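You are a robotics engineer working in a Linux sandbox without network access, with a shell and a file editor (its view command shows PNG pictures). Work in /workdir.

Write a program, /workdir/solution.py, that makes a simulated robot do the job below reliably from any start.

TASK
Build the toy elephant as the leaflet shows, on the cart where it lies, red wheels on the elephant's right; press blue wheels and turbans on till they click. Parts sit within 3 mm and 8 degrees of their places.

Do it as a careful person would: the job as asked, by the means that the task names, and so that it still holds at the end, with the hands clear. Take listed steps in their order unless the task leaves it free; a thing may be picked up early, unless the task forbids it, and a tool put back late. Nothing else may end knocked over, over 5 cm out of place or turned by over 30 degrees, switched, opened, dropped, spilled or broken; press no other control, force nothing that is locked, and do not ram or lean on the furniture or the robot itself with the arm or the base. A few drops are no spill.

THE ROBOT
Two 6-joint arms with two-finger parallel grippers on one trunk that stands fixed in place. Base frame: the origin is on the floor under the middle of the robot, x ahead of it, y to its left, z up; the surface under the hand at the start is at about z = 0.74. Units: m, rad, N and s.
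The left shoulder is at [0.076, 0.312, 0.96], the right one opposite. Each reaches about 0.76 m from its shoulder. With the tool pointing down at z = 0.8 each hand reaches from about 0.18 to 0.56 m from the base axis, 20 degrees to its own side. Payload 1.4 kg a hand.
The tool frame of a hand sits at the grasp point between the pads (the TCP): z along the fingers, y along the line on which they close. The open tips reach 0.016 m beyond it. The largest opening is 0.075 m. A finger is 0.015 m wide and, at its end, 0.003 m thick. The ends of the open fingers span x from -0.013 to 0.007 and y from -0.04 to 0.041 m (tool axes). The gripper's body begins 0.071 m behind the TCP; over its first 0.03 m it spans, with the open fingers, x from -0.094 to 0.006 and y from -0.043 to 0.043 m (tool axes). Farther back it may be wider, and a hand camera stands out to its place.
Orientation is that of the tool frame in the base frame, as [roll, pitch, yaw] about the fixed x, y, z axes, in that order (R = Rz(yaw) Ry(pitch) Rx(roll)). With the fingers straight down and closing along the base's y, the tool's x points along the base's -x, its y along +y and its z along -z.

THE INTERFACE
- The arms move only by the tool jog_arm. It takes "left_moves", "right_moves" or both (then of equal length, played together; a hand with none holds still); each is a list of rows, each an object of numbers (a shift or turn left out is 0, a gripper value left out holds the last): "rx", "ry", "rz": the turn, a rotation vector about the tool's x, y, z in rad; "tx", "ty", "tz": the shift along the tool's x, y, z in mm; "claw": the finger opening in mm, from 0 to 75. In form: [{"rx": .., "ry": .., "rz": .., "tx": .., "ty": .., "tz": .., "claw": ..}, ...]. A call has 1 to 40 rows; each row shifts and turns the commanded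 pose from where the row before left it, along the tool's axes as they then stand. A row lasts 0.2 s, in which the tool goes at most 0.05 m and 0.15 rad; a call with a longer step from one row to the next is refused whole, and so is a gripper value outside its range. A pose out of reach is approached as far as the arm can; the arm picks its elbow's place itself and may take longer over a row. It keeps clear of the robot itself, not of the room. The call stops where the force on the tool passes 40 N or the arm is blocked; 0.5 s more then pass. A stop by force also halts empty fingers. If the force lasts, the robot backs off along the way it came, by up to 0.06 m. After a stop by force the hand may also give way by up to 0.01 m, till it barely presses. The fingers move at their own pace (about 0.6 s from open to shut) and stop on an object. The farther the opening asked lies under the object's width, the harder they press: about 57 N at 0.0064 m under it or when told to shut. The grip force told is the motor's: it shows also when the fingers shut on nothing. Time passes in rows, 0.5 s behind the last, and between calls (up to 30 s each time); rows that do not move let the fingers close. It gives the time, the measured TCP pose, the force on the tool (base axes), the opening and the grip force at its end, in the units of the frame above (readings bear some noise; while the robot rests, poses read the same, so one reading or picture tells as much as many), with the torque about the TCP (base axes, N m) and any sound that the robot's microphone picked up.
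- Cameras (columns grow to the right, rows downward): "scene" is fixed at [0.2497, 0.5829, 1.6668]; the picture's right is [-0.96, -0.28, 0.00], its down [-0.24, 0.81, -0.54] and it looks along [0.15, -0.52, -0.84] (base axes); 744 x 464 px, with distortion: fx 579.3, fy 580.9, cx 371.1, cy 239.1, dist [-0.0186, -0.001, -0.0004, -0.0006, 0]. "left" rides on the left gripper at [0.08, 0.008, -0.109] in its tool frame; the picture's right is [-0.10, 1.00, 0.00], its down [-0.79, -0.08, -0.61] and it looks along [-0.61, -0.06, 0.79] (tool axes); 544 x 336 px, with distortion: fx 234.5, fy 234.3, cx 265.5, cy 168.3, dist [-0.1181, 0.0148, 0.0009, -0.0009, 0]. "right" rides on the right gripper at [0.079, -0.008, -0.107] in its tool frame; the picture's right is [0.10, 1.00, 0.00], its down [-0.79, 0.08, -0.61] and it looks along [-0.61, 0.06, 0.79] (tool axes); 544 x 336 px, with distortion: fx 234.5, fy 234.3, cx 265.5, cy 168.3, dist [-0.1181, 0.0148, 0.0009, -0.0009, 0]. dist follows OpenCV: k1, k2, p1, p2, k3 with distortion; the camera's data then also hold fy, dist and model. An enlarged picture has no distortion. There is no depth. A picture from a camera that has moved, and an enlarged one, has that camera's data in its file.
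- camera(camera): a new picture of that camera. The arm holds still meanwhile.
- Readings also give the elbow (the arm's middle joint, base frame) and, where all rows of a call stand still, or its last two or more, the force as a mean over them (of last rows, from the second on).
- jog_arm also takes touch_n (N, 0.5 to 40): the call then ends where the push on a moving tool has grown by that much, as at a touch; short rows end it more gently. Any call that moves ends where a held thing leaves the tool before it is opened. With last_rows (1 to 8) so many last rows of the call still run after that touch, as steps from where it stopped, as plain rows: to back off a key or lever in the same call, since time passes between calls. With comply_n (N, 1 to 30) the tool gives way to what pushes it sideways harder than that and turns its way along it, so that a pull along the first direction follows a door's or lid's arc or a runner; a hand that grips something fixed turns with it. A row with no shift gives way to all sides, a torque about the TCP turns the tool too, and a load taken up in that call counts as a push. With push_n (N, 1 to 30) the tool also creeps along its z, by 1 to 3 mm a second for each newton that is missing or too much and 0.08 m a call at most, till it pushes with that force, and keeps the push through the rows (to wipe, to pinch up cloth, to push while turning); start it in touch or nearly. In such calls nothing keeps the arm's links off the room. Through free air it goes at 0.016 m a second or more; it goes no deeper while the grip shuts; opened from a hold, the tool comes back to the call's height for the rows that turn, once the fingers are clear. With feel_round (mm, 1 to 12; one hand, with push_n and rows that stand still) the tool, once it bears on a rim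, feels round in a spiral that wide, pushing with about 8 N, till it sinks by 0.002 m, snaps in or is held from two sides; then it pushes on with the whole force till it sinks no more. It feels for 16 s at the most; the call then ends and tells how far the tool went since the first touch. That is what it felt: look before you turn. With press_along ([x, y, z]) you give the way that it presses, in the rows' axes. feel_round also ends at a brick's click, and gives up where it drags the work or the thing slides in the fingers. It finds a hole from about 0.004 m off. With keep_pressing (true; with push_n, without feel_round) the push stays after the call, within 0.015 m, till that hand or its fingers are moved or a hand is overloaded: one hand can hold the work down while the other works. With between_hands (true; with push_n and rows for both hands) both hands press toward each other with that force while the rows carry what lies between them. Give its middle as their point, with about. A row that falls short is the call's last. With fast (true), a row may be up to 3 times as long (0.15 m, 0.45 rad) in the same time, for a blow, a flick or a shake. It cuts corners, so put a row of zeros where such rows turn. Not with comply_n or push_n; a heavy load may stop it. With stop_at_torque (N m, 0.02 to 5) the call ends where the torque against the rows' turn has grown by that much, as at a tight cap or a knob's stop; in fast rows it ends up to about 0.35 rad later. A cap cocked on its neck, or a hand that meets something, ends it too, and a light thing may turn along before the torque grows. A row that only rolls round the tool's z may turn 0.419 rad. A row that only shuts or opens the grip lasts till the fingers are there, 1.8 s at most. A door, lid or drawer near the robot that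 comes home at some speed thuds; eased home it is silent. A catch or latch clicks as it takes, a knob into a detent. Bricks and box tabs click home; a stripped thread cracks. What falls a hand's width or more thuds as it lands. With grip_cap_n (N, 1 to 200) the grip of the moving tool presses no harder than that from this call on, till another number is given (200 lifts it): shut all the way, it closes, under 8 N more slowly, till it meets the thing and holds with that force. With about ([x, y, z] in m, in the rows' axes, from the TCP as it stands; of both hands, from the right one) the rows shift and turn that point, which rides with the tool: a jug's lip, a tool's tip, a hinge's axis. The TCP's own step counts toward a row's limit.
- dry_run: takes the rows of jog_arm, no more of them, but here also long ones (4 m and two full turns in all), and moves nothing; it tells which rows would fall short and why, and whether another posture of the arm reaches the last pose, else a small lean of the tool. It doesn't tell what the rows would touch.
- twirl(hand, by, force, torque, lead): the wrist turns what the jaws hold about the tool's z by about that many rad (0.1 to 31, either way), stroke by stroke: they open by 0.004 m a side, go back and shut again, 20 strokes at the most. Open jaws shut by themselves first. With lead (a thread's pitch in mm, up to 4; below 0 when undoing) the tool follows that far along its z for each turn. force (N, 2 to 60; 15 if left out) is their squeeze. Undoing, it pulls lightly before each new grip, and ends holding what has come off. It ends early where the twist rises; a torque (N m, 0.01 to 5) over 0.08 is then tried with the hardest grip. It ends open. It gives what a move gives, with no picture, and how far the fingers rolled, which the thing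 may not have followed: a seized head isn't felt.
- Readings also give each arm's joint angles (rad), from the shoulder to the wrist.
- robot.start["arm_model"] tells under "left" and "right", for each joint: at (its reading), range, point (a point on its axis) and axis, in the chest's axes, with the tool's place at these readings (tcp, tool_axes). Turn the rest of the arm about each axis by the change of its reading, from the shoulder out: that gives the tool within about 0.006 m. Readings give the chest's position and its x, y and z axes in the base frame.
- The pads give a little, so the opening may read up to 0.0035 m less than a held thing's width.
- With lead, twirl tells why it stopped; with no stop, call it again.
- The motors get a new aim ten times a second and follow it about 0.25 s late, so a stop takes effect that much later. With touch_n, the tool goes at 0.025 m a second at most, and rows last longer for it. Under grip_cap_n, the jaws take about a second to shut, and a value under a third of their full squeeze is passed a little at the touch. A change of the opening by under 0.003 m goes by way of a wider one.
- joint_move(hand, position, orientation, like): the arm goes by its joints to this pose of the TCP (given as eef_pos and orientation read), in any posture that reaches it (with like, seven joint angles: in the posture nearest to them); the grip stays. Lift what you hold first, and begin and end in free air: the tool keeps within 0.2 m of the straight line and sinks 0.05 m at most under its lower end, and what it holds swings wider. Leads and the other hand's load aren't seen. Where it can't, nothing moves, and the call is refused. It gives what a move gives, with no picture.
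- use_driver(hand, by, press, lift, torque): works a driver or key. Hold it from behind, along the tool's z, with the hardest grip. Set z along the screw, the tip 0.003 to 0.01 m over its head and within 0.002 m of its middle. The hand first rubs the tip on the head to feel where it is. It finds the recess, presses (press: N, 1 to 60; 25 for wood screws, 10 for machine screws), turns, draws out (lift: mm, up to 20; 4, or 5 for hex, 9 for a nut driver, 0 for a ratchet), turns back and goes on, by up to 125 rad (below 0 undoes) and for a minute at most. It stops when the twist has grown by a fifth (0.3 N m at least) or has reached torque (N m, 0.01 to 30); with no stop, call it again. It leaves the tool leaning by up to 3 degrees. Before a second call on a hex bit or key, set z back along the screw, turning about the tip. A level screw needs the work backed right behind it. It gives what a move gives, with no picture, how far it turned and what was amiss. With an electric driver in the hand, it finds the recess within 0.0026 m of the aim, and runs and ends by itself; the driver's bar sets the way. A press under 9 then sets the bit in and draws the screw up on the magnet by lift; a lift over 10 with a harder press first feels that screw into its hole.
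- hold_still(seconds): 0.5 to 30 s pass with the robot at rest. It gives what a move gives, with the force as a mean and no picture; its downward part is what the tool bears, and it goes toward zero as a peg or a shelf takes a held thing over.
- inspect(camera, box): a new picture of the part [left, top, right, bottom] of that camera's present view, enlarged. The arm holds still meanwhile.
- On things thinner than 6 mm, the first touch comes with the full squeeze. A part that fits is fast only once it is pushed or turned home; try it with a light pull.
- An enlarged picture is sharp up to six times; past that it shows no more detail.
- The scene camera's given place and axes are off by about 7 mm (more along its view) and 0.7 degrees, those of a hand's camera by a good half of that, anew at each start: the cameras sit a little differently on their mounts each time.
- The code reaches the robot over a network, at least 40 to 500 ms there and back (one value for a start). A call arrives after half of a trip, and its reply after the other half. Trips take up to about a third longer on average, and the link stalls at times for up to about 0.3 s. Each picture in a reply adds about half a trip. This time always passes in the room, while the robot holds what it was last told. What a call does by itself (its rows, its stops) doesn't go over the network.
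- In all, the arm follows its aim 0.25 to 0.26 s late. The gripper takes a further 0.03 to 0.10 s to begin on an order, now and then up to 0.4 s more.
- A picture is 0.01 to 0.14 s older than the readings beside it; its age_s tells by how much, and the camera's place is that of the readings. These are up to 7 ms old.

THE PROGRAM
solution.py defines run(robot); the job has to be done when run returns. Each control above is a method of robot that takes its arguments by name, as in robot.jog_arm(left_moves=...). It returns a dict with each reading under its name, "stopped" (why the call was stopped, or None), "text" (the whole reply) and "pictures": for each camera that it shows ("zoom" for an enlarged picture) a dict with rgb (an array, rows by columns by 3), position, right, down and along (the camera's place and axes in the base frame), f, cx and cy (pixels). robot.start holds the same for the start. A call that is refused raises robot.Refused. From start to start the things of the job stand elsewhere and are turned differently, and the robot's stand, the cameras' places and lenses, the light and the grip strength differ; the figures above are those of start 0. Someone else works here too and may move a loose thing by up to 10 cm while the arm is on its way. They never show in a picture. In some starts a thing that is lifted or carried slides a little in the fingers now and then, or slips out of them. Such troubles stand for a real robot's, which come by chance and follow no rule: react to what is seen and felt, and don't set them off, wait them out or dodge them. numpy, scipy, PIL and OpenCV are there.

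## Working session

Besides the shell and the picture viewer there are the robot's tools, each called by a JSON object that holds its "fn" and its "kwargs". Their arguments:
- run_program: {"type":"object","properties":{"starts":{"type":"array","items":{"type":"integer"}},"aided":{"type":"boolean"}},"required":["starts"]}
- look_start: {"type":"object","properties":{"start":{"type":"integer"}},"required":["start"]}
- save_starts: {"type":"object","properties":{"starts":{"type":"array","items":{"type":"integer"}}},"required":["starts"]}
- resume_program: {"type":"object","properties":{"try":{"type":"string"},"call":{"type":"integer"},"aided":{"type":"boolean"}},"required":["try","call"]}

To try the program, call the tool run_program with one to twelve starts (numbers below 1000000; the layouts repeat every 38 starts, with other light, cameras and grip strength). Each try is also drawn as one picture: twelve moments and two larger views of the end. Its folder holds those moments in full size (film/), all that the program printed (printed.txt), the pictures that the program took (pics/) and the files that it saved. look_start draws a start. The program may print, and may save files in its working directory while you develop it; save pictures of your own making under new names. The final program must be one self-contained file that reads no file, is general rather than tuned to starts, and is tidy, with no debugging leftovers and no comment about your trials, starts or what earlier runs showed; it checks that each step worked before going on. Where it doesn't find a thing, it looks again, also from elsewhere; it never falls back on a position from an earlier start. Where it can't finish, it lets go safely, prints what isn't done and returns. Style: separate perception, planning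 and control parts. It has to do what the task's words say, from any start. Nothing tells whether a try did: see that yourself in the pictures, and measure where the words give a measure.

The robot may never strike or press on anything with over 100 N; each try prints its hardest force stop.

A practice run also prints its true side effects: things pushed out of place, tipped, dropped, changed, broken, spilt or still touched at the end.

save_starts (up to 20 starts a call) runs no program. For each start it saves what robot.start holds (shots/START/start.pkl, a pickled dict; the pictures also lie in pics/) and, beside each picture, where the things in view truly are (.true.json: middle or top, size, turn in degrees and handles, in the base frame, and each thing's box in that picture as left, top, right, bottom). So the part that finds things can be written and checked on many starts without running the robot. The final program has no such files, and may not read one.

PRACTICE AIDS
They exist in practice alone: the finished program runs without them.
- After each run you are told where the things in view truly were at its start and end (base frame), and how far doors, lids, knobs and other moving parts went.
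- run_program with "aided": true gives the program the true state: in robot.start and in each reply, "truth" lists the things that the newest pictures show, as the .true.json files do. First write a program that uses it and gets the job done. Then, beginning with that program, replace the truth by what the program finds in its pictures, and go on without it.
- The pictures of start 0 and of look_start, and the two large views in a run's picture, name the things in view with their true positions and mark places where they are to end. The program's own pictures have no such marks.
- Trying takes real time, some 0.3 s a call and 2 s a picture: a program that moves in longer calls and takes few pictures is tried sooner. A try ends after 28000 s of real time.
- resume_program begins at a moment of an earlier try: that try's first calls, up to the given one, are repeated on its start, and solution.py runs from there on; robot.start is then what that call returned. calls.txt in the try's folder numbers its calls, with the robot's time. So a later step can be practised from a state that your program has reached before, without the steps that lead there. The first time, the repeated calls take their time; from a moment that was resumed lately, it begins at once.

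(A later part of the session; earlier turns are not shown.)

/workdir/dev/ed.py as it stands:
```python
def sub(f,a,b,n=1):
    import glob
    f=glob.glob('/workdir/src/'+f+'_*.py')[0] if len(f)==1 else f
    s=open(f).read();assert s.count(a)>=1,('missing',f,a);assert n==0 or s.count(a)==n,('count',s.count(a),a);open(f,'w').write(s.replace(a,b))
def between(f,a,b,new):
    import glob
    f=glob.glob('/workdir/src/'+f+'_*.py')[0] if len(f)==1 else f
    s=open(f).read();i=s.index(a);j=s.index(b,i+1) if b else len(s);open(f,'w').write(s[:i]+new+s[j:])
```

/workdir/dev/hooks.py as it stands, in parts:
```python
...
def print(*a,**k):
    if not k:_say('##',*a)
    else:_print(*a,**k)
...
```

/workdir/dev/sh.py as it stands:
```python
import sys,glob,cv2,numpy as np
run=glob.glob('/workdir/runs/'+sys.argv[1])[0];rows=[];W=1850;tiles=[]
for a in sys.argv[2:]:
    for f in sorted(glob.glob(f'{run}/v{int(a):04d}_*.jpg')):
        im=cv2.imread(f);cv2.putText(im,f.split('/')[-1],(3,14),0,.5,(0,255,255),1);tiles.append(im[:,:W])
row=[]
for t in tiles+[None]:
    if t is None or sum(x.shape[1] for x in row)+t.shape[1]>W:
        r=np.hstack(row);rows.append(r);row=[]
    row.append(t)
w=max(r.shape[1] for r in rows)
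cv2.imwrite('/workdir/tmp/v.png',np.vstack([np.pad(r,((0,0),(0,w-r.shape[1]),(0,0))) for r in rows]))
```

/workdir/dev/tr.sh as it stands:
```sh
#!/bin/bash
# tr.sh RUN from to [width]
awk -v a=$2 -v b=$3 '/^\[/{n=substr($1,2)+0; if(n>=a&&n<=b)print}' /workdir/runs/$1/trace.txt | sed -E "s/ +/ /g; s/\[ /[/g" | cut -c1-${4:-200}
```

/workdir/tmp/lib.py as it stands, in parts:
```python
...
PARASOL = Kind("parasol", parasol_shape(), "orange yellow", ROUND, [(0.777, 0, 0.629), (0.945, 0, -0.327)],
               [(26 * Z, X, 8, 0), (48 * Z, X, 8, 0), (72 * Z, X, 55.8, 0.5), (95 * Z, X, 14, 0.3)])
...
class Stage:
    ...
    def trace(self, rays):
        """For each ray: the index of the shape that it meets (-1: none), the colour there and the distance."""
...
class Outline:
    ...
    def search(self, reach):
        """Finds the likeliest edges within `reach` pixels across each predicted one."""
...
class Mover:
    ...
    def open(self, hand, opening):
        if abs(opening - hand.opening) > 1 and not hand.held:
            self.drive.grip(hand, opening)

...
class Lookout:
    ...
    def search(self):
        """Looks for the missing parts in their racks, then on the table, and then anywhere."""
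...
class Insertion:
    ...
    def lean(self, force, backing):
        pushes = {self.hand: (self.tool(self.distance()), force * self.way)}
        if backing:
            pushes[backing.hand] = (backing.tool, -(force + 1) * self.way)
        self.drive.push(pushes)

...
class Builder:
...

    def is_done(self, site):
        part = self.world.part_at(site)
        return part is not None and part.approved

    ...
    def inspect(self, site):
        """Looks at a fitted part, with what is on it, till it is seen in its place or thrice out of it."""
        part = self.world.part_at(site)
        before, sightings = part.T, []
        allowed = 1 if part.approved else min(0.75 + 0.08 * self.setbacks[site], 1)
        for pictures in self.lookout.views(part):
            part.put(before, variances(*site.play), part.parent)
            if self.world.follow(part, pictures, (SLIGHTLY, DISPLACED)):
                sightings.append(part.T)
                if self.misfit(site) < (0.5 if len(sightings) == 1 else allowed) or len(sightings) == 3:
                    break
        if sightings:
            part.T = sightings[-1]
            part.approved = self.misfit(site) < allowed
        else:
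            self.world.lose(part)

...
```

{"fn": "run_program", "kwargs": {"starts": [201,203,209,233,193,195,196,200], "aided": true}}

```text
start 201: the program ran to its end; ended at 1240 s after 981 calls; force stops 0; side effects: none; picture: runs/038_start201/film.png
truly, at the start (base frame, m): red wheel with axle middle [0.318, 0.28, 0.768], turned -69.0 degrees; red wheel with axle middle [0.398, 0.28, 0.768], turned -69.0 degrees; wooden elephant middle [0.587, 0.361, 0.791], turned 167.0 degrees; elephant ears middle [0.533, -0.107, 0.77], turned -90.0 degrees; red saddle middle [0.465, 0.348, 0.76], turned -86.0 degrees; yellow seat middle [0.264, 0.167, 0.751], turned -87.0 degrees; toy parasol middle [0.344, -0.184, 0.776], turned 180.0 degrees; blue rider middle [0.369, 0.006, 0.764], turned 0.0 degrees; green guard middle [0.392, -0.277, 0.762], turned -56.0 degrees; blue rider middle [0.624, -0.14, 0.764], turned -155.0 degrees; green guard middle [0.486, -0.007, 0.762], turned 6.0 degrees; blue wheel middle [0.318, -0.07, 0.768], turned 180.0 degrees; blue wheel middle [0.398, -0.07, 0.768], turned 180.0 degrees; orange turban middle [0.656, -0.237, 0.748], turned -49.0 degrees; orange turban middle [0.237, -0.2, 0.748], turned -177.0 degrees; pine toy cart middle [0.433, 0.08, 0.776], turned 180.0 degrees
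truly, at the end (base frame, m): red wheel with axle middle [0.318, 0.28, 0.768], turned -69.0 degrees; red wheel with axle middle [0.398, 0.28, 0.768], turned -69.0 degrees; wooden elephant middle [0.411, 0.08, 0.839], turned 180.0 degrees; elephant ears middle [0.533, -0.107, 0.77], turned -90.0 degrees; red saddle middle [0.436, 0.08, 0.862], turned 0.0 degrees; yellow seat middle [0.436, 0.079, 0.893], turned 0.0 degrees; toy parasol middle [0.436, 0.079, 0.943], turned 69.0 degrees; blue rider middle [0.458, 0.079, 0.916], turned 13.0 degrees; green guard middle [0.392, -0.277, 0.762], turned -56.0 degrees; blue rider middle [0.414, 0.079, 0.916], turned -128.0 degrees; green guard middle [0.486, -0.007, 0.762], turned 6.0 degrees; blue wheel middle [0.318, -0.07, 0.768], turned 180.0 degrees; blue wheel middle [0.398, -0.07, 0.768], turned 180.0 degrees; orange turban middle [0.414, 0.079, 0.942], turned -23.0 degrees; orange turban middle [0.458, 0.079, 0.942], turned -78.0 degrees; pine toy cart middle [0.433, 0.08, 0.776], turned 180.0 degrees
[132] ## setback the seat isn't where it was
[981] ## The elephant is built.

start 203: the program ran to its end; ended at 1389 s after 1026 calls; force stops 0; side effects: none; picture: runs/038_start203/film.png
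truly, at the start (base frame, m): red wheel with axle middle [0.368, 0.28, 0.768], turned -69.0 degrees; red wheel with axle middle [0.448, 0.28, 0.768], turned -69.0 degrees; wooden elephant middle [0.573, 0.242, 0.791], turned -57.0 degrees; elephant ears middle [0.583, -0.107, 0.77], turned -90.0 degrees; red saddle middle [0.616, 0.419, 0.76], turned -18.0 degrees; yellow seat middle [0.348, 0.412, 0.751], turned -129.0 degrees; toy parasol middle [0.431, -0.116, 0.776], turned 101.0 degrees; blue rider middle [0.28, -0.165, 0.764], turned -29.0 degrees; green guard middle [0.285, -0.01, 0.762], turned 47.0 degrees; blue rider middle [0.388, -0.215, 0.764], turned -20.0 degrees; green guard middle [0.513, -0.171, 0.762], turned -176.0 degrees; blue wheel middle [0.368, -0.07, 0.768], turned 180.0 degrees; blue wheel middle [0.448, -0.07, 0.768], turned 180.0 degrees; orange turban middle [0.593, -0.252, 0.748], turned 117.0 degrees; orange turban middle [0.271, -0.086, 0.748], turned 33.0 degrees; gilt spire middle [0.323, -0.48, 0.76], turned -90.0 degrees
truly, at the end (base frame, m): red wheel with axle middle [0.368, 0.28, 0.768], turned -69.0 degrees; red wheel with axle middle [0.448, 0.28, 0.768], turned -69.0 degrees; wooden elephant middle [0.461, 0.08, 0.839], turned 180.0 degrees; elephant ears middle [0.583, -0.107, 0.77], turned -90.0 degrees; red saddle middle [0.486, 0.079, 0.862], turned 0.0 degrees; yellow seat middle [0.486, 0.079, 0.893], turned 180.0 degrees; toy parasol middle [0.486, 0.079, 0.943], turned 132.0 degrees; blue rider middle [0.464, 0.079, 0.916], turned -29.0 degrees; green guard middle [0.285, -0.01, 0.762], turned 47.0 degrees; blue rider middle [0.509, 0.079, 0.916], turned 10.0 degrees; green guard middle [0.513, -0.171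, 0.762], turned -176.0 degrees; blue wheel middle [0.368, -0.07, 0.768], turned 180.0 degrees; blue wheel middle [0.448, -0.07, 0.768], turned 180.0 degrees; orange turban middle [0.509, 0.079, 0.942], turned 117.0 degrees; orange turban middle [0.464, 0.079, 0.942], turned 63.0 degrees; pine toy cart middle [0.483, 0.08, 0.776], turned 180.0 degrees
[437] ## setback it doesn't sit in its place
[969] ## setback the fingers don't close on the parasol as they should
[1026] ## The elephant is built.

start 209: the program ran to its end; ended at 1150 s after 994 calls; force stops 0; side effects: none; picture: runs/038_start209/film.png
truly, at the start (base frame, m): red wheel with axle middle [0.318, 0.28, 0.768], turned -69.0 degrees; red wheel with axle middle [0.398, 0.28, 0.768], turned -69.0 degrees; wooden elephant middle [0.578, 0.238, 0.791], turned -73.0 degrees; elephant ears middle [0.533, -0.107, 0.77], turned -90.0 degrees; red saddle middle [0.232, 0.337, 0.76], turned 75.0 degrees; yellow seat middle [0.496, 0.214, 0.751], turned 71.0 degrees; toy parasol middle [0.511, -0.286, 0.776], turned 42.0 degrees; blue rider middle [0.25, -0.201, 0.764], turned 161.0 degrees; green guard middle [0.65, -0.203, 0.762], turned 43.0 degrees; blue rider middle [0.57, -0.096, 0.764], turned -47.0 degrees; green guard middle [0.38, -0.178, 0.762], turned -49.0 degrees; blue wheel middle [0.318, -0.07, 0.768], turned 180.0 degrees; blue wheel middle [0.398, -0.07, 0.768], turned 180.0 degrees; orange turban middle [0.254, -0.266, 0.748], turned 12.0 degrees; orange turban middle [0.366, 0.015, 0.748], turned -93.0 degrees; pine toy cart middle [0.433, 0.08, 0.776], turned 180.0 degrees
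truly, at the end (base frame, m): red wheel with axle middle [0.318, 0.28, 0.768], turned -69.0 degrees; red wheel with axle middle [0.398, 0.28, 0.768], turned -69.0 degrees; wooden elephant middle [0.411, 0.08, 0.839], turned 179.0 degrees; elephant ears middle [0.533, -0.107, 0.77], turned -90.0 degrees; red saddle middle [0.436, 0.08, 0.862], turned -1.0 degrees; yellow seat middle [0.436, 0.08, 0.893], turned 179.0 degrees; toy parasol middle [0.434, 0.08, 0.944], turned 70.0 degrees; blue rider middle [0.459, 0.079, 0.916], turned 161.0 degrees; green guard middle [0.65, -0.203, 0.762], turned 43.0 degrees; blue rider middle [0.414, 0.08, 0.916], turned 0.0 degrees; green guard middle [0.38, -0.178, 0.762], turned -49.0 degrees; blue wheel middle [0.318, -0.07, 0.768], turned 180.0 degrees; orange turban middle [0.414, 0.08, 0.942], turned -16.0 degrees; orange turban middle [0.459, 0.079, 0.942], turned 28.0 degrees; pine toy cart middle [0.433, 0.08, 0.776], turned 180.0 degrees; toy elephant cart leaflet middle [0.759, 0.055, 0.873], turned -85.0 degrees
[994] ## The elephant is built.

start 233: the program ran to its end; ended at 1408 s after 1142 calls; force stops 0; side effects: none; picture: runs/038_start233/film.png
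truly, at the start (base frame, m): red wheel with axle middle [0.318, 0.23, 0.768], turned -69.0 degrees; red wheel with axle middle [0.398, 0.23, 0.768], turned -69.0 degrees; wooden elephant middle [0.528, 0.266, 0.791], turned -7.0 degrees; elephant ears middle [0.533, -0.157, 0.77], turned -90.0 degrees; red saddle middle [0.235, 0.416, 0.76], turned 54.0 degrees; yellow seat middle [0.33, 0.365, 0.751], turned 4.0 degrees; toy parasol middle [0.577, -0.286, 0.776], turned 70.0 degrees; blue rider middle [0.579, -0.069, 0.764], turned -154.0 degrees; green guard middle [0.363, -0.228, 0.762], turned -144.0 degrees; blue rider middle [0.476, -0.164, 0.764], turned 13.0 degrees; green guard middle [0.247, -0.307, 0.762], turned 100.0 degrees; blue wheel middle [0.318, -0.12, 0.768], turned 180.0 degrees; blue wheel middle [0.398, -0.12, 0.768], turned 180.0 degrees; orange turban middle [0.506, -0.013, 0.748], turned -134.0 degrees; orange turban middle [0.313, -0.233, 0.748], turned 13.0 degrees; pine toy cart middle [0.433, 0.03, 0.776], turned 180.0 degrees
truly, at the end (base frame, m): red wheel with axle middle [0.318, 0.23, 0.768], turned -69.0 degrees; red wheel with axle middle [0.398, 0.23, 0.768], turned -69.0 degrees; wooden elephant middle [0.411, 0.03, 0.839], turned 180.0 degrees; elephant ears middle [0.533, -0.157, 0.77], turned -90.0 degrees; red saddle middle [0.436, 0.03, 0.862], turned 0.0 degrees; yellow seat middle [0.436, 0.03, 0.893], turned 0.0 degrees; toy parasol middle [0.436, 0.03, 0.943], turned 100.0 degrees; blue rider middle [0.414, 0.03, 0.916], turned 178.0 degrees; green guard middle [0.363, -0.228, 0.762], turned -144.0 degrees; blue rider middle [0.458, 0.03, 0.916], turned 97.0 degrees; green guard middle [0.247, -0.307, 0.762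], turned 100.0 degrees; blue wheel middle [0.318, -0.12, 0.768], turned 180.0 degrees; blue wheel middle [0.398, -0.12, 0.768], turned 180.0 degrees; orange turban middle [0.414, 0.03, 0.942], turned 138.0 degrees; orange turban middle [0.458, 0.03, 0.942], turned -5.0 degrees; pine toy cart middle [0.433, 0.03, 0.776], turned 180.0 degrees
[167] ## setback stopped in row 10 (left hand): the held thing left the tool; the commanded pose is now the measured one
[521] ## setback it doesn't sit in its place
[833] ## setback the fingers don't close on the parasol as they should
[1142] ## The elephant is built.

start 193: the program ran to its end; ended at 1404 s after 1017 calls; force stops 0; side effects: none; picture: runs/038_start193/film.png
truly, at the start (base frame, m): red wheel with axle middle [0.318, 0.28, 0.768], turned -69.0 degrees; red wheel with axle middle [0.398, 0.28, 0.768], turned -69.0 degrees; wooden elephant middle [0.579, 0.307, 0.791], turned 36.0 degrees; elephant ears middle [0.533, -0.107, 0.77], turned -90.0 degrees; red saddle middle [0.321, 0.153, 0.76], turned 172.0 degrees; yellow seat middle [0.238, 0.128, 0.751], turned -126.0 degrees; toy parasol middle [0.263, -0.341, 0.776], turned 24.0 degrees; blue rider middle [0.339, -0.239, 0.764], turned -98.0 degrees; green guard middle [0.598, -0.015, 0.762], turned -172.0 degrees; blue rider middle [0.261, -0.059, 0.764], turned 69.0 degrees; green guard middle [0.446, -0.234, 0.762], turned 52.0 degrees; blue wheel middle [0.318, -0.07, 0.768], turned 180.0 degrees; blue wheel middle [0.398, -0.07, 0.768], turned 180.0 degrees; orange turban middle [0.275, -0.206, 0.748], turned 147.0 degrees; orange turban middle [0.471, -0.282, 0.748], turned -34.0 degrees; pine toy cart middle [0.433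, 0.08, 0.776], turned 180.0 degrees
truly, at the end (base frame, m): red wheel with axle middle [0.318, 0.28, 0.768], turned -69.0 degrees; red wheel with axle middle [0.398, 0.28, 0.768], turned -69.0 degrees; wooden elephant middle [0.412, 0.08, 0.839], turned -180.0 degrees; elephant ears middle [0.533, -0.107, 0.77], turned -90.0 degrees; red saddle middle [0.437, 0.081, 0.862], turned -180.0 degrees; yellow seat middle [0.437, 0.08, 0.893], turned 0.0 degrees; toy parasol middle [0.437, 0.081, 0.943], turned -4.0 degrees; blue rider middle [0.415, 0.081, 0.916], turned 23.0 degrees; green guard middle [0.598, -0.015, 0.762], turned -172.0 degrees; blue rider middle [0.459, 0.08, 0.916], turned -170.0 degrees; green guard middle [0.446, -0.234, 0.762], turned 52.0 degrees; blue wheel middle [0.318, -0.07, 0.768], turned 180.0 degrees; blue wheel middle [0.398, -0.07, 0.768], turned 180.0 degrees; orange turban middle [0.459, 0.08, 0.942], turned -158.0 degrees; orange turban middle [0.415, 0.081, 0.942], turned 40.0 degrees; pine toy cart middle [0.433, 0.08, 0.776], turned 180.0 degrees
[621] ## setback the parasol sits badly in the hand
[746] ## setback the parasol isn't where it was
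[1017] ## The elephant is built.

start 195: the program ran to its end; ended at 1669 s after 1087 calls; force stops 0; side effects: none; picture: runs/038_start195/film.png
truly, at the start (base frame, m): red wheel with axle middle [0.318, 0.23, 0.768], turned -69.0 degrees; red wheel with axle middle [0.398, 0.23, 0.768], turned -69.0 degrees; wooden elephant middle [0.528, 0.266, 0.791], turned -7.0 degrees; elephant ears middle [0.533, -0.157, 0.77], turned -90.0 degrees; red saddle middle [0.235, 0.416, 0.76], turned 54.0 degrees; yellow seat middle [0.33, 0.365, 0.751], turned 4.0 degrees; toy parasol middle [0.577, -0.286, 0.776], turned 70.0 degrees; blue rider middle [0.579, -0.069, 0.764], turned -154.0 degrees; green guard middle [0.363, -0.228, 0.762], turned -144.0 degrees; blue rider middle [0.476, -0.164, 0.764], turned 13.0 degrees; green guard middle [0.247, -0.307, 0.762], turned 100.0 degrees; blue wheel middle [0.318, -0.12, 0.768], turned 180.0 degrees; blue wheel middle [0.398, -0.12, 0.768], turned 180.0 degrees; orange turban middle [0.506, -0.013, 0.748], turned -134.0 degrees; orange turban middle [0.313, -0.233, 0.748], turned 13.0 degrees; pine toy cart middle [0.433, 0.03, 0.776], turned 180.0 degrees
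truly, at the end (base frame, m): red wheel with axle middle [0.318, 0.23, 0.768], turned -69.0 degrees; red wheel with axle middle [0.398, 0.23, 0.768], turned -69.0 degrees; wooden elephant middle [0.411, 0.03, 0.839], turned 180.0 degrees; elephant ears middle [0.533, -0.157, 0.77], turned -90.0 degrees; red saddle middle [0.436, 0.03, 0.862], turned 0.0 degrees; yellow seat middle [0.436, 0.03, 0.893], turned 180.0 degrees; toy parasol middle [0.434, 0.029, 0.944], turned -169.0 degrees; blue rider middle [0.414, 0.03, 0.916], turned -143.0 degrees; blue rider middle [0.458, 0.03, 0.916], turned 162.0 degrees; green guard middle [0.247, -0.307, 0.762], turned 100.0 degrees; blue wheel middle [0.318, -0.12, 0.768], turned 180.0 degrees; blue wheel middle [0.398, -0.12, 0.768], turned 180.0 degrees; orange turban middle [0.414, 0.03, 0.942], turned -151.0 degrees; orange turban middle [0.458, 0.03, 0.942], turned 72.0 degrees; pine toy cart middle [0.433, 0.03, 0.776], turned -180.0 degrees; toy elephant cart leaflet middle [0.754, 0.052, 0.873], turned -92.0 degrees
[174] ## setback the seat isn't where it was
[528] ## setback the parasol sits badly in the hand
[621] ## setback the parasol sits badly in the hand
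[1087] ## The elephant is built.

start 196: the program ran to its end; ended at 1033 s after 894 calls; force stops 0; side effects: none; picture: runs/038_start196/film.png
truly, at the start (base frame, m): red wheel with axle middle [0.318, 0.28, 0.768], turned -69.0 degrees; red wheel with axle middle [0.398, 0.28, 0.768], turned -69.0 degrees; wooden elephant middle [0.535, 0.392, 0.791], turned -144.0 degrees; elephant ears middle [0.533, -0.107, 0.77], turned -90.0 degrees; red saddle middle [0.494, 0.25, 0.76], turned -99.0 degrees; yellow seat middle [0.599, 0.24, 0.751], turned 151.0 degrees; toy parasol middle [0.483, -0.233, 0.776], turned -96.0 degrees; blue rider middle [0.342, -0.176, 0.764], turned -49.0 degrees; green guard middle [0.473, -0.141, 0.762], turned 59.0 degrees; blue rider middle [0.636, 0.103, 0.764], turned 159.0 degrees; green guard middle [0.378, -0.277, 0.762], turned 124.0 degrees; blue wheel middle [0.318, -0.07, 0.768], turned 180.0 degrees; blue wheel middle [0.398, -0.07, 0.768], turned 180.0 degrees; orange turban middle [0.614, -0.117, 0.748], turned 115.0 degrees; orange turban middle [0.468, -0.064, 0.748], turned 170.0 degrees; gilt spire middle [0.273, -0.48, 0.76], turned -90.0 degrees
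truly, at the end (base frame, m): red wheel with axle middle [0.318, 0.28, 0.768], turned -69.0 degrees; red wheel with axle middle [0.398, 0.28, 0.768], turned -69.0 degrees; wooden elephant middle [0.412, 0.08, 0.839], turned 180.0 degrees; elephant ears middle [0.533, -0.107, 0.77], turned -90.0 degrees; red saddle middle [0.437, 0.08, 0.862], turned 0.0 degrees; yellow seat middle [0.437, 0.08, 0.893], turned 180.0 degrees; toy parasol middle [0.437, 0.082, 0.944], turned -20.0 degrees; blue rider middle [0.415, 0.08, 0.916], turned 18.0 degrees; blue rider middle [0.459, 0.08, 0.916], turned 139.0 degrees; green guard middle [0.378, -0.277, 0.762], turned 124.0 degrees; blue wheel middle [0.318, -0.07, 0.768], turned 180.0 degrees; blue wheel middle [0.398, -0.07, 0.768], turned 180.0 degrees; orange turban middle [0.459, 0.08, 0.942], turned 109.0 degrees; orange turban middle [0.415, 0.08, 0.942], turned -140.0 degrees; pine toy cart middle [0.433, 0.08, 0.776], turned 180.0 degrees; toy elephant cart leaflet middle [0.782, 0.095, 0.873], turned -89.0 degrees
[894] ## The elephant is built.

start 200: the program ran to its end; ended at 1294 s after 1008 calls; force stops 0; side effects: none; picture: runs/038_start200/film.png
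truly, at the start (base frame, m): red wheel with axle middle [0.268, 0.38, 0.768], turned -69.0 degrees; red wheel with axle middle [0.348, 0.38, 0.768], turned -69.0 degrees; wooden elephant middle [0.489, 0.344, 0.791], turned 2.0 degrees; elephant ears middle [0.483, -0.007, 0.77], turned -90.0 degrees; red saddle middle [0.294, 0.49, 0.76], turned -48.0 degrees; yellow seat middle [0.519, 0.442, 0.751], turned -83.0 degrees; toy parasol middle [0.561, 0.056, 0.776], turned 91.0 degrees; blue rider middle [0.367, -0.106, 0.764], turned 25.0 degrees; green guard middle [0.269, 0.079, 0.762], turned 7.0 degrees; blue rider middle [0.442, -0.195, 0.764], turned -77.0 degrees; green guard middle [0.535, -0.068, 0.762], turned -39.0 degrees; blue wheel middle [0.268, 0.03, 0.768], turned 180.0 degrees; blue wheel middle [0.348, 0.03, 0.768], turned 180.0 degrees; orange turban middle [0.312, 0.089, 0.748], turned -124.0 degrees; orange turban middle [0.426, 0.021, 0.748], turned -102.0 degrees; pine toy cart middle [0.383, 0.18, 0.776], turned 180.0 degrees
truly, at the end (base frame, m): red wheel with axle middle [0.268, 0.38, 0.768], turned -69.0 degrees; red wheel with axle middle [0.348, 0.38, 0.768], turned -69.0 degrees; wooden elephant middle [0.361, 0.181, 0.839], turned 180.0 degrees; elephant ears middle [0.483, -0.007, 0.77], turned -90.0 degrees; red saddle middle [0.387, 0.18, 0.862], turned 0.0 degrees; yellow seat middle [0.387, 0.181, 0.893], turned 0.0 degrees; toy parasol middle [0.387, 0.181, 0.943], turned 41.0 degrees; blue rider middle [0.409, 0.181, 0.916], turned -79.0 degrees; green guard middle [0.269, 0.079, 0.762], turned 7.0 degrees; blue rider middle [0.364, 0.181, 0.916], turned 11.0 degrees; blue wheel middle [0.268, 0.03, 0.768], turned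 180.0 degrees; blue wheel middle [0.348, 0.03, 0.768], turned 180.0 degrees; orange turban middle [0.364, 0.181, 0.942], turned -81.0 degrees; orange turban middle [0.409, 0.181, 0.942], turned -177.0 degrees; pine toy cart middle [0.383, 0.18, 0.776], turned 180.0 degrees; red roof tier middle [0.298, -0.255, 0.748], turned -94.0 degrees
[615] ## setback the parasol sits badly in the hand
[814] ## setback the parasol sits badly in the hand
[1008] ## The elephant is built.
```

```bash
cd /workdir && cat > dev/t80.py <<'EOF'
import re,sys,glob,numpy as np,collections
np.set_printoptions(precision=1,suppress=True)
v=lambda s:np.array([float(x) for x in s.replace(',',' ').split()])
tot=collections.defaultdict(list)
for f in sorted(glob.glob(f'/workdir/runs/{sys.argv[1]}_*/trace.txt')):
    L=[l for l in open(f) if 'EXP' in l];out=[]
    for i,l in enumerate(L):
        if 'EXP v' in l and i+3<len(L):
            var=int(re.search(r'EXP v (\d)',l)[1]);w=re.search(r' w ([\d.]+)',l)[1];z=v(re.search(r'z\[(.*?)\]',l)[1])
            bel=v(re.search(r'believed \[(.*?)\]',l)[1])
            T=[];C=[]
            for k in L[i+1:i+4]:
                m=re.search(r'EXP \w+ \[(.*?)\] (\S+)',k);T.append(m and m[2]);C.append(v(m[1]) if m else np.zeros(3))
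            out.append(f"v{var}{'S' if abs(z[2])<.6 else 'T'}{float(w):.0f}:"+'>'.join(str(t).replace('.0','').replace('None','0') for t in T))
            tot[var].append(T[2] not in(None,'None') and float(T[2])>2)
    print(f.split('/')[-2],' '.join(out))
print({k:(sum(x),len(x)) for k,x in tot.items()})
EOF
python dev/t80.py 038; grep EXP runs/038_start196/trace.txt | tail -10 | cut -c1-220
```

```text
038_start193 v0S8:0>0>0 v1S8:0>0>0 v2S8:0>0>0 v3S8:0>0>0 v0S8:0>0>0 v1S8:0>0>0 v2S8:0>0>0 v3T56:0>3>3 v0T56:0>0>0 v1T56:0>0>0 v2T56:0>0>0 v3T56:0>0>0 v0T56:0>0>0
038_start195 v0S56:0>0>0 v1S56:0>4>4 v2S8:1>5>5 v3S14:0>0>0 v0S14:0>1>0 v1S14:0>0>0 v2S14:0>0>0 v3S14:1>0>0 v0S14:0>0>0 v1S14:0>2>2 v2S14:1>0>0 v3S14:0>0>0 v0S14:0>3>3
038_start196 v0S8:0>0>0 v1S8:1>0>0 v2S8:0>0>0 v3S8:1>5>5 v0S8:0>0>0 v1S8:0>0>0 v2S8:0>0>0 v3S8:0>0>0 v0S8:0>0>0 v1S8:0>1>0 v2S8:0>3>3 v3S8:0>4>5 v0S8:0>3>3
038_start200 v0S56:0>0>0 v1S56:0>0>0 v2S56:0>0>0 v3S56:0>0>0 v0S56:0>5>5 v1S56:0>0>0 v2S56:0>3>3 v3S56:1>1>0 v0S56:0>5>5 v1S56:0>0>0 v2S56:0>0>0 v3S56:0>0>0 v0S56:0>0>0
038_start201 v0S8:0>0>0 v1S8:0>0>0 v2S8:0>0>0 v3S8:0>0>0 v0S8:0>0>0 v1S8:0>0>0 v2S8:0>0>0 v3S8:0>0>0 v0S8:0>0>0 v1S8:0>0>0 v2S8:0>0>0 v3S8:0>0>0 v0S8:0>0>0
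038_start203 v0S56:0>4>4 v1S56:0>0>0 v2S56:0>0>0 v3S56:0>0>0 v0S56:0>0>0 v1S56:0>0>0 v2S56:1>3>3 v3S56:1>0>0 v0S56:1>4>4 v1S56:0>0>0 v2S56:0>1>0 v3S56:0>4>4 v0T56:1>0>0
038_start209 v0S56:0>0>0 v1S56:0>4>4 v2S56:0>2>2 v3S56:0>4>4 v0S56:0>3>3 v1S56:0>0>0 v2S56:0>0>0 v3S56:1>2>2 v0S56:0>0>0 v1S56:0>0>0 v2S56:0>0>0 v3S56:0>0>0 v0S56:0>3>3
038_start233 v0S8:0>3>3 v1S8:0>0>0 v2S8:1>0>0 v3S8:0>0>0 v0S8:0>0>0 v1S8:0>0>0 v2S8:0>0>0 v3T56:0>0>0 v0T56:0>4>4 v1T56:0>3>3 v2T56:0>4>4 v3T56:0>0>0 v0T56:1>0>0
{0: (10, 32), 1: (3, 24), 2: (5, 24), 3: (5, 24)}
[841]  EXP v 3 <left c2.4 z[0.01, -0.94, -0.33] x[-0.  -0.3  0.9] at[437.8  97.2 942.9] o13> w 8 believed [ 0.6 -0.5 -0.4] goal [438.3  81.  943.9]
[844]  EXP held [437.  79. 943.] 0 [-0.4  0.1 -0.2] 7.3 6.2
[846]  EXP open [434.  80. 943.] 4 [-1.   0.3 -0. ] 13.4 1.7
[848] EXP left [433.  80. 943.] 5
[850] EXP misfit 1.35
[886]  EXP v 0 <left c2.4 z[-0.15, -0.93, -0.33] x[-0.  -0.3  0.9] at[439.6  97.1 943. ] o13> w 8 believed [-0.1 -0.7 -0.6] goal [438.3  81.  944. ]
[888]  EXP held [437.  79. 943.] 0 [ 0.  -0.4 -0.1] 6.4 58.8
[890]  EXP open [437.  82. 944.] 3 [ 0.1 -0.5 -0.1] 12.6 1.1
[892] EXP left [437.  82. 944.] 3
[894] EXP misfit 0.86
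```

```bash
cd /workdir && cat > tmp/e.py <<'EOF'
from ed import *
sub('k','''        allowed = 1 if part.approved else min(0.75 + 0.08 * self.setbacks[site], 1)
''','''        allowed = self.allowance(site)
''')
sub('k','''    def is_done(self, site):
''','''    def allowance(self, site):
        """The misfit that will do. At first it is well short of the limit, and leaves the parasol no room to lean."""
        if site.kind is PARASOL:
            return min(0.5 + 0.06 * self.setbacks[site], 1)
        return 1 if self.is_done(site) else min(0.75 + 0.08 * self.setbacks[site], 1)

    def is_done(self, site):
''')
EOF
PYTHONPATH=dev python tmp/e.py
dev/tr.sh 037_start201 826 900 230 | grep -v "inspect ->\|follow -> \(axle\|elephant\|ears\|saddle\|seat\|rider\|parasol\)"
```

```text
[827] route -> right [0. 0. 0.] [12.7 -0. -12.7]
[832] follow -> guard True r0.48x54 s0.60x24 / r0.66x41 s0.79x19 err sd[0.27, 0.34, 0.58] inhand[-9.4 -0. 27.7][0.423, 0.005, -0.906] w16.1
[832] route -> right [-9. 9. 12.7] [11.9 -4.3 -27.2]
[837] follow -> guard True r0.46x54 s0.71x26 / r0.70x39 s0.35x26 / r0.74x40 s0.29x30 err sd[0.22, 0.29, 0.55] inhand[-5.3 -0.4 29.4][0.309, 0.014, -0.951] w16.1
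[837] route -> right [-11.9 4.3 27.2] [12.7 -0. -12.7]
[842] follow -> guard True r0.46x59 s0.66x20 / r0.71x39 s0.69x18 err sd[0.3, 0.33, 0.56] inhand[-9.6 -0.4 27.6][0.426, 0.016, -0.904] w16.1
[842] ## Setback at the front guard: the guard sits badly in the hand
[844] put_back right
[846] follow -> guard True r0.48x54 s0.82x19 / r0.69x40 s0.78x18 / r0.69x40 s0.72x22 / r0.70x41 s0.62x25 err sd[0.24, 0.34, 0.48] inhand[-10.3 -0.4 27.3][0.444, 0.014, -0.896] w16.1
[846] bring <guard 0.2 to [273.7 1.2 740.3]>
[846] route -> right [-9. 9. 12.7] [-0. -0. -0.]
[850] follow -> guard True r0.70x53 s0.78x14 / r0.69x36 s0.46x21 / r0.77x42 s0.42x22 err sd[0.31, 0.3, 0.61] inhand[-6.1 -0. 29.5][0.322, 0.007, -0.947] w16.1
[852] follow -> guard True r0.71x54 / r0.82x39 err sd[0.31, 0.32, 1.38] inhand[-9.1 0.8 28.8][0.399, -0.014, -0.917] w16.1
[853] view -> left True [157.4 273.7 181.1]
[857] follow -> guard True r0.67x54 l0.91x29 s0.92x7 l0.92x9 / r0.71x42 l0.37x29 s0.84x7 l0.72x8 / r0.59x40 l0.89x30 s0.92x7 l0.92x8 err sd[0.23, 0.29, 0.31] inhand[-6. 0.2 29.4][0.321, 0.002, -0.947] w16.1
[857] set_down <right c0.1 z[0.13, -0.29, -0.95] x[0.4 -0.9 0.3] at[272.2 4.7 770.2] o36> .
[864] follow -> guard True r0.60x47 l0.85x67 / r0.64x47 l0.85x67 err sd[0.18, 0.21, 0.07]
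[869] view -> left True [-176.6 0.5 176.4]
[879] view -> left True [-80.2 136.5 159. ]
[887] follow -> guard True l0.76x87 s0.62x79 / l0.76x87 s0.61x79 err sd[0.22, 0.17, 0.34]
[887] ADVANCE front guard t=1447 real=2161 cpu=227
[889] follow -> guard True s0.61x48 / s0.86x47 / s0.83x46 err sd[0.19, 0.18, 0.26]
[889] next_carry front guard None .
[889] next_carry -> <guard 1.5 to front guard>
[889] take guard <left c0.1 z[-0.26, 0.14, -0.96] x[-0.8 0.5 0.3] at[278.3 -1. 770.7] o36>
[893] follow -> guard True l0.92x46 l0.78x20 / l0.87x44 l0.81x22 / l0.88x44 l0.79x23 err sd[0.2, 0.2, 0.25]
[898] follow -> guard True l0.57x56 / l0.69x54 err sd[0.31, 0.28, 0.34]
```

```bash
cd /workdir && dev/tr.sh 037_start202 708 850 230 | grep -v "inspect ->\|follow -> \(axle\|elephant\|ears\|saddle\|seat\|rider\|parasol\)"; echo; dev/tr.sh 037_start206 742 790 230 | grep -v "inspect ->\|follow -> \(axle\|elephant\|ears\|saddle\|seat\|rider\|parasol\)"
```

```text
[709] follow -> guard True r0.62x49 l0.85x120 r0.63x23 / r0.60x50 l0.84x119 r0.67x23 / r0.89x46 l0.78x122 r0.76x25 err sd[0.19, 0.23, 0.34]
[715] follow -> guard True r0.59x57 l0.84x122 / r0.70x63 l0.87x124 err sd[0.22, 0.28, 0.3]
[721] follow -> guard True r0.72x46 l0.82x96 / r0.85x37 l0.82x89 err sd[0.22, 0.29, 0.33] inhand[-9.2 0.1 29.7][0.4, -0.004, -0.916] w16.2
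[721] bring <guard 2.2 to front guard>
[722] route -> right [0. 0. 0.] [15. 15. -21.2]
[723] !! stopped in row 37 (right hand): the held thing left the tool; the commanded pose is now the measured one
[723] ## Setback at the front guard: stopped in row 37 (right hand): the held thing left the tool; the commanded pose is now the measured one
[735] follow -> guard True s0.79x95 / s0.79x95 err sd[0.3, 0.42, 0.46]
[735] ADVANCE front guard t=1212 real=1839 cpu=184
[738] find -> guard True scene [349.6 -157. 748.9] up-0.00
[740] view -> right True [-119. 99.3 157.3]
[743] follow -> guard True r0.81x130 s0.80x108 r0.86x67 / r0.84x133 s0.78x108 r0.87x68 err sd[0.11, 0.16, 0.15]
[743] next_carry front guard None .
[743] next_carry -> <guard 24.4 to [286.7 -49.8 749. ]>
[743] take guard <right c0.9 z[-0.0, -0.0, -1.0] x[-1. -0.2 0. ] at[337.1 -159.8 762. ] o28>
[748] follow -> guard True r0.81x132 s0.84x91 r0.82x93 / r0.81x132 s0.76x93 r0.84x92 / r0.81x133 s0.79x92 r0.81x92 err sd[0.12, 0.14, 0.12]
[756] follow -> guard True r0.72x125 s0.72x38 / r0.70x125 s0.62x39 err sd[0.14, 0.18, 0.11]
[760] follow -> guard True r0.73x99 s0.83x45 / r0.75x98 s0.87x43 err sd[0.14, 0.18, 0.23] inhand[9.5 -0.1 12.5][-1.0, 0.01, -0.002] w16.2
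[760] bring <guard 24.4 to [286.7 -49.8 749. ]>
[762] follow -> guard True r0.75x100 / r0.73x104 err sd[0.21, 0.3, 0.37] inhand[9.5 -0.1 12.5][-1.0, 0.008, 0.005] w16.2
[762] set_down <right c8.0 z[0.0, -0.0, -1.0] x[0.5 -0.9 0. ] at[282. -41.6 761.5] o36> .
[769] follow -> guard True r0.80x133 s0.81x45 / r0.82x132 s0.77x46 err sd[0.17, 0.18, 0.07]
[769] ADVANCE front guard t=1271 real=1923 cpu=192
[770] next_carry front guard None .
[770] next_carry -> <guard 3.5 to front guard>
[770] take guard <left c1.4 z[0.38, -0.66, -0.64] x[-0.3 0.6 -0.8] at[272.4 -24.8 757.4] o36>
[778] follow -> guard True l0.47x83 s0.82x40 l0.52x57 / l0.45x83 s0.79x46 l0.52x60 / l0.68x43 s0.71x36 l0.70x36 err sd[0.25, 0.33, 0.26]
[778] ## Setback at the front guard: the guard isn't where it was
[781] route -> left [-0. -8.5 8.5] [-0. -0. -0.]
[794] follow -> guard True s0.79x96 / s0.78x94 err sd[0.29, 0.42, 0.46]
[794] ADVANCE front guard t=1325 real=2004 cpu=204
[795] next_carry front guard None .
[795] next_carry -> <guard 25.3 to [369.3 -201.8 748.9]>
[795] take guard <right c1.9 z[-0.15, -0.0, -0.99] x[0.5 -0.9 -0.1] at[279.2 -34.8 759.8] o28>
[801] follow -> guard True r0.69x133 s0.64x65 r0.79x94 / r0.78x136 s0.71x66 r0.81x93 / r0.86x129 s0.83x63 r0.81x95 err sd[0.14, 0.14, 0.23]
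[801] ## Setback at the front guard: the guard isn't where it was
[816] follow -> guard True s0.79x96 / s0.79x94 err sd[0.29, 0.42, 0.46]
[816] ADVANCE front guard t=1372 real=2066 cpu=218
[817] next_carry front guard None .
[817] next_carry -> <guard 5.2 to front guard>
[817] take guard <right c2.2 z[0.15, -0.49, -0.86] x[0.5 -0.7 0.5] at[275.3 -27. 760.2] o28>
[817] route -> right [0. 0. 0.] [-3. 3. -4.2]
[824] follow -> guard True r0.89x107 r0.89x78 / r0.89x107 r0.87x78 / r0.89x107 r0.87x77 err sd[0.16, 0.16, 0.16]
[828] follow -> guard True r0.88x107 / r0.88x107 err sd[0.22, 0.22, 0.15]
[833] follow -> guard True r0.84x89 / r0.85x88 err sd[0.24, 0.21, 0.57] inhand[15.3 -0. 22.4][-0.863, -0.005, -0.505] w16.2
[833] bring <guard 5.2 to front guard>
[833] route -> right [12. -12. 17.] [0. 33.9 -33.9]
[840] follow -> guard True r0.70x100 s0.83x80 / r0.70x102 s0.80x83 err sd[0.13, 0.19, 0.14] inhand[15.2 0.1 22.7][-0.862, -0.006, -0.507] w16.2
[840] insert <right c2.2 z[0.61, 0.61, -0.51] x[-0.4 -0.4 -0.9] at[310.6 24.1 808. ] o28> front guard
[841] view -> left True [-92.6 160. 118.1]
[843] follow -> guard True r0.73x97 l0.84x73 / r0.73x98 l0.85x72 err sd[0.13, 0.17, 0.12] inhand[15.2 0.1 22.6][-0.864, -0.003, -0.504] w16.2
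[844] settle -> None 19.2 d=18.8 lat[-0.2 -0.7 -0. ] F[0.5 -0.2 0.4]
[847] settle -> None 14.2 d=14.8 lat[0.4 1. 0. ] F[0.1 0.3 0.4]
[849] follow -> guard True r0.72x96 l0.67x70 / r0.73x95 l0.67x74 err sd[0.16, 0.19, 0.14] inhand[15.3 0.1 22.5][-0.862, -0.002, -0.506] w16.2

[745] follow -> guard False l0.38x35 r0.43x26 s0.30x28 l0.55x12 / l0.43x33 r0.42x27 s0.27x27 l0.64x12 / r0.44x27 l0.37x34 s0.31x27 l0.54x12 / s0.30x27 l0.39x33 r0.44x28 l0.64x12 err sd[0.59, 0.55, 0.38] inhand[0.2 0.1 29.1][0.007,
[748] follow -> guard True l0.39x35 r0.46x26 s0.28x28 / r0.46x26 l0.39x35 s0.28x28 / s0.28x28 l0.39x35 r0.46x26 err sd[0.18, 0.23, 0.23] inhand[0.3 0.1 29.1][0.007, -0.001, -1.0] w16.2
[749] settle -> None 14.2 d=12.4 lat[0.1 -0.1 0. ] F[-0.9 -1.8 0.3]
[751] follow -> guard False l0.29x36 s0.18x28 / l0.36x32 s0.20x27 / s0.24x27 l0.27x30 err sd[1.08, 1.33, 0.81] inhand[0.3 0.1 29.1][0.007, -0.001, -1.0] w16.2
[752] view -> left True [100.5 173.5 201. ]
[755] follow -> guard False l0.22x40 s0.25x27 l0.14x15 / l0.27x48 s0.18x32 l0.24x14 / s0.18x30 l0.24x42 l0.15x15 / l0.22x15 l0.24x46 s0.18x33 err sd[1.1, 1.35, 0.81] inhand[0.3 0.1 29.1][0.007, -0.001, -1.0] w16.2
[756] view -> left True [-42.9 240.8 142.2]
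[759] follow -> guard False l0.33x35 s0.20x29 l0.50x12 / l0.30x32 s0.22x27 l0.46x13 / s0.21x28 l0.32x33 l0.45x13 err sd[1.1, 1.35, 0.82] inhand[0.3 0.1 29.1][0.007, -0.001, -1.0] w16.2
[761] follow -> guard False l0.26x35 s0.22x29 / s0.19x29 l0.28x35 err sd[1.1, 1.35, 0.82] inhand[0.3 0.1 29.1][0.007, -0.001, -1.0] w16.2
[761] ## Setback at the front guard: the guard isn't seen in the hand
[763] put_back right
[766] follow -> guard True r0.54x37 l0.62x36 s0.60x27 / r0.53x36 l0.61x36 s0.62x27 / r0.50x36 l0.61x36 s0.59x28 err sd[0.16, 0.28, 0.23] inhand[0.2 0.1 29.1][0.004, -0.0, -1.0] w16.2
[766] bring <guard 0.0 to [270.4 -103.6 740. ]>
[766] route -> right [-25.5 0. 25.5] [-0. -0. -0.]
[771] follow -> guard True r0.82x80 l0.89x82 / r0.82x79 l0.88x82 err sd[0.29, 0.23, 0.25] inhand[0.3 0.1 29.1][0.005, -0.001, -1.0] w16.2
[771] set_down <right c0.0 z[-0.0, 0.0, -1.0] x[-0.7 0.7 0. ] at[270.6 -103.9 769.1] o36> .
[778] follow -> guard True r0.72x95 l0.85x120 / r0.73x94 l0.86x120 err sd[0.23, 0.22, 0.07]
[785] view -> left True [-162.5 -60.7 177.2]
```

```bash
cd /workdir && dev/tr.sh 037_start206 715 745 260; python dev/sh.py 037_start206 745 755 766
```

```text
[717] follow -> guard True r0.84x99 s0.59x54 / r0.83x99 s0.58x52 err sd[0.18, 0.29, 0.1]
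[721] follow -> guard True r0.77x79 s0.81x76 / r0.80x79 s0.82x71 err sd[0.22, 0.53, 0.38] inhand[0.2 0. 29.2][0.004, -0.002, -1.0] w16.2
[721] bring <guard 2.7 to front guard>
[722] route -> right [0. 0. 0.] [25.5 -0. -25.5]
[727] follow -> guard True r0.54x36 s0.57x32 / r0.50x39 s0.51x34 err sd[0.17, 0.22, 0.23] inhand[0.1 0.1 29.2][0.005, -0.001, -1.0] w16.2
[727] insert <right c2.5 z[0.0, -0.0, -1.0] x[0.9 -0.5 0. ] at[271.7 129.4 812.4] o36> front guard
[728] view -> left True [-40.1 232. 153.4]
[731] follow -> guard True r0.48x37 l0.66x36 s0.59x33 / r0.50x37 l0.62x39 s0.57x33 err sd[0.14, 0.21, 0.18] inhand[0.2 0.1 29.1][0.007, -0.001, -1.0] w16.2
[732] settle -> None 19.2 d=18.8 lat[0.6 -0.4 0. ] F[1.7 4.9 0.4]
[733] settle -> None 14.2 d=15.6 lat[0.4 0.7 -0. ] F[2.8 5.4 -0.1]
[735] follow -> guard False l0.47x35 s0.29x27 / l0.42x38 s0.26x34 / s0.31x29 l0.44x38 err sd[0.58, 0.54, 0.38] inhand[0.2 0.1 29.1][0.007, -0.001, -1.0] w16.2
[736] view -> left True [100. 171.4 200.5]
[740] follow -> guard False r0.45x24 l0.24x39 s0.43x28 l0.15x14 / r0.46x26 l0.26x41 s0.42x28 l0.22x12 / l0.23x36 r0.43x28 s0.40x31 l0.25x13 / s0.35x33 r0.38x23 l0.21x39 l0.26x13 err sd[0.58, 0.54, 0.38] inhand[0.2 0.1 29.1][0.007, -0.001, -1.0] w16.2
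[741] view -> left True [-42.1 241.3 142.6]
[745] follow -> guard False l0.38x35 r0.43x26 s0.30x28 l0.55x12 / l0.43x33 r0.42x27 s0.27x27 l0.64x12 / r0.44x27 l0.37x34 s0.31x27 l0.54x12 / s0.30x27 l0.39x33 r0.44x28 l0.64x12 err sd[0.59, 0.55, 0.38] inhand[0.2 0.1 29.1][0.007, -0.001, -1.0] w16.2
```

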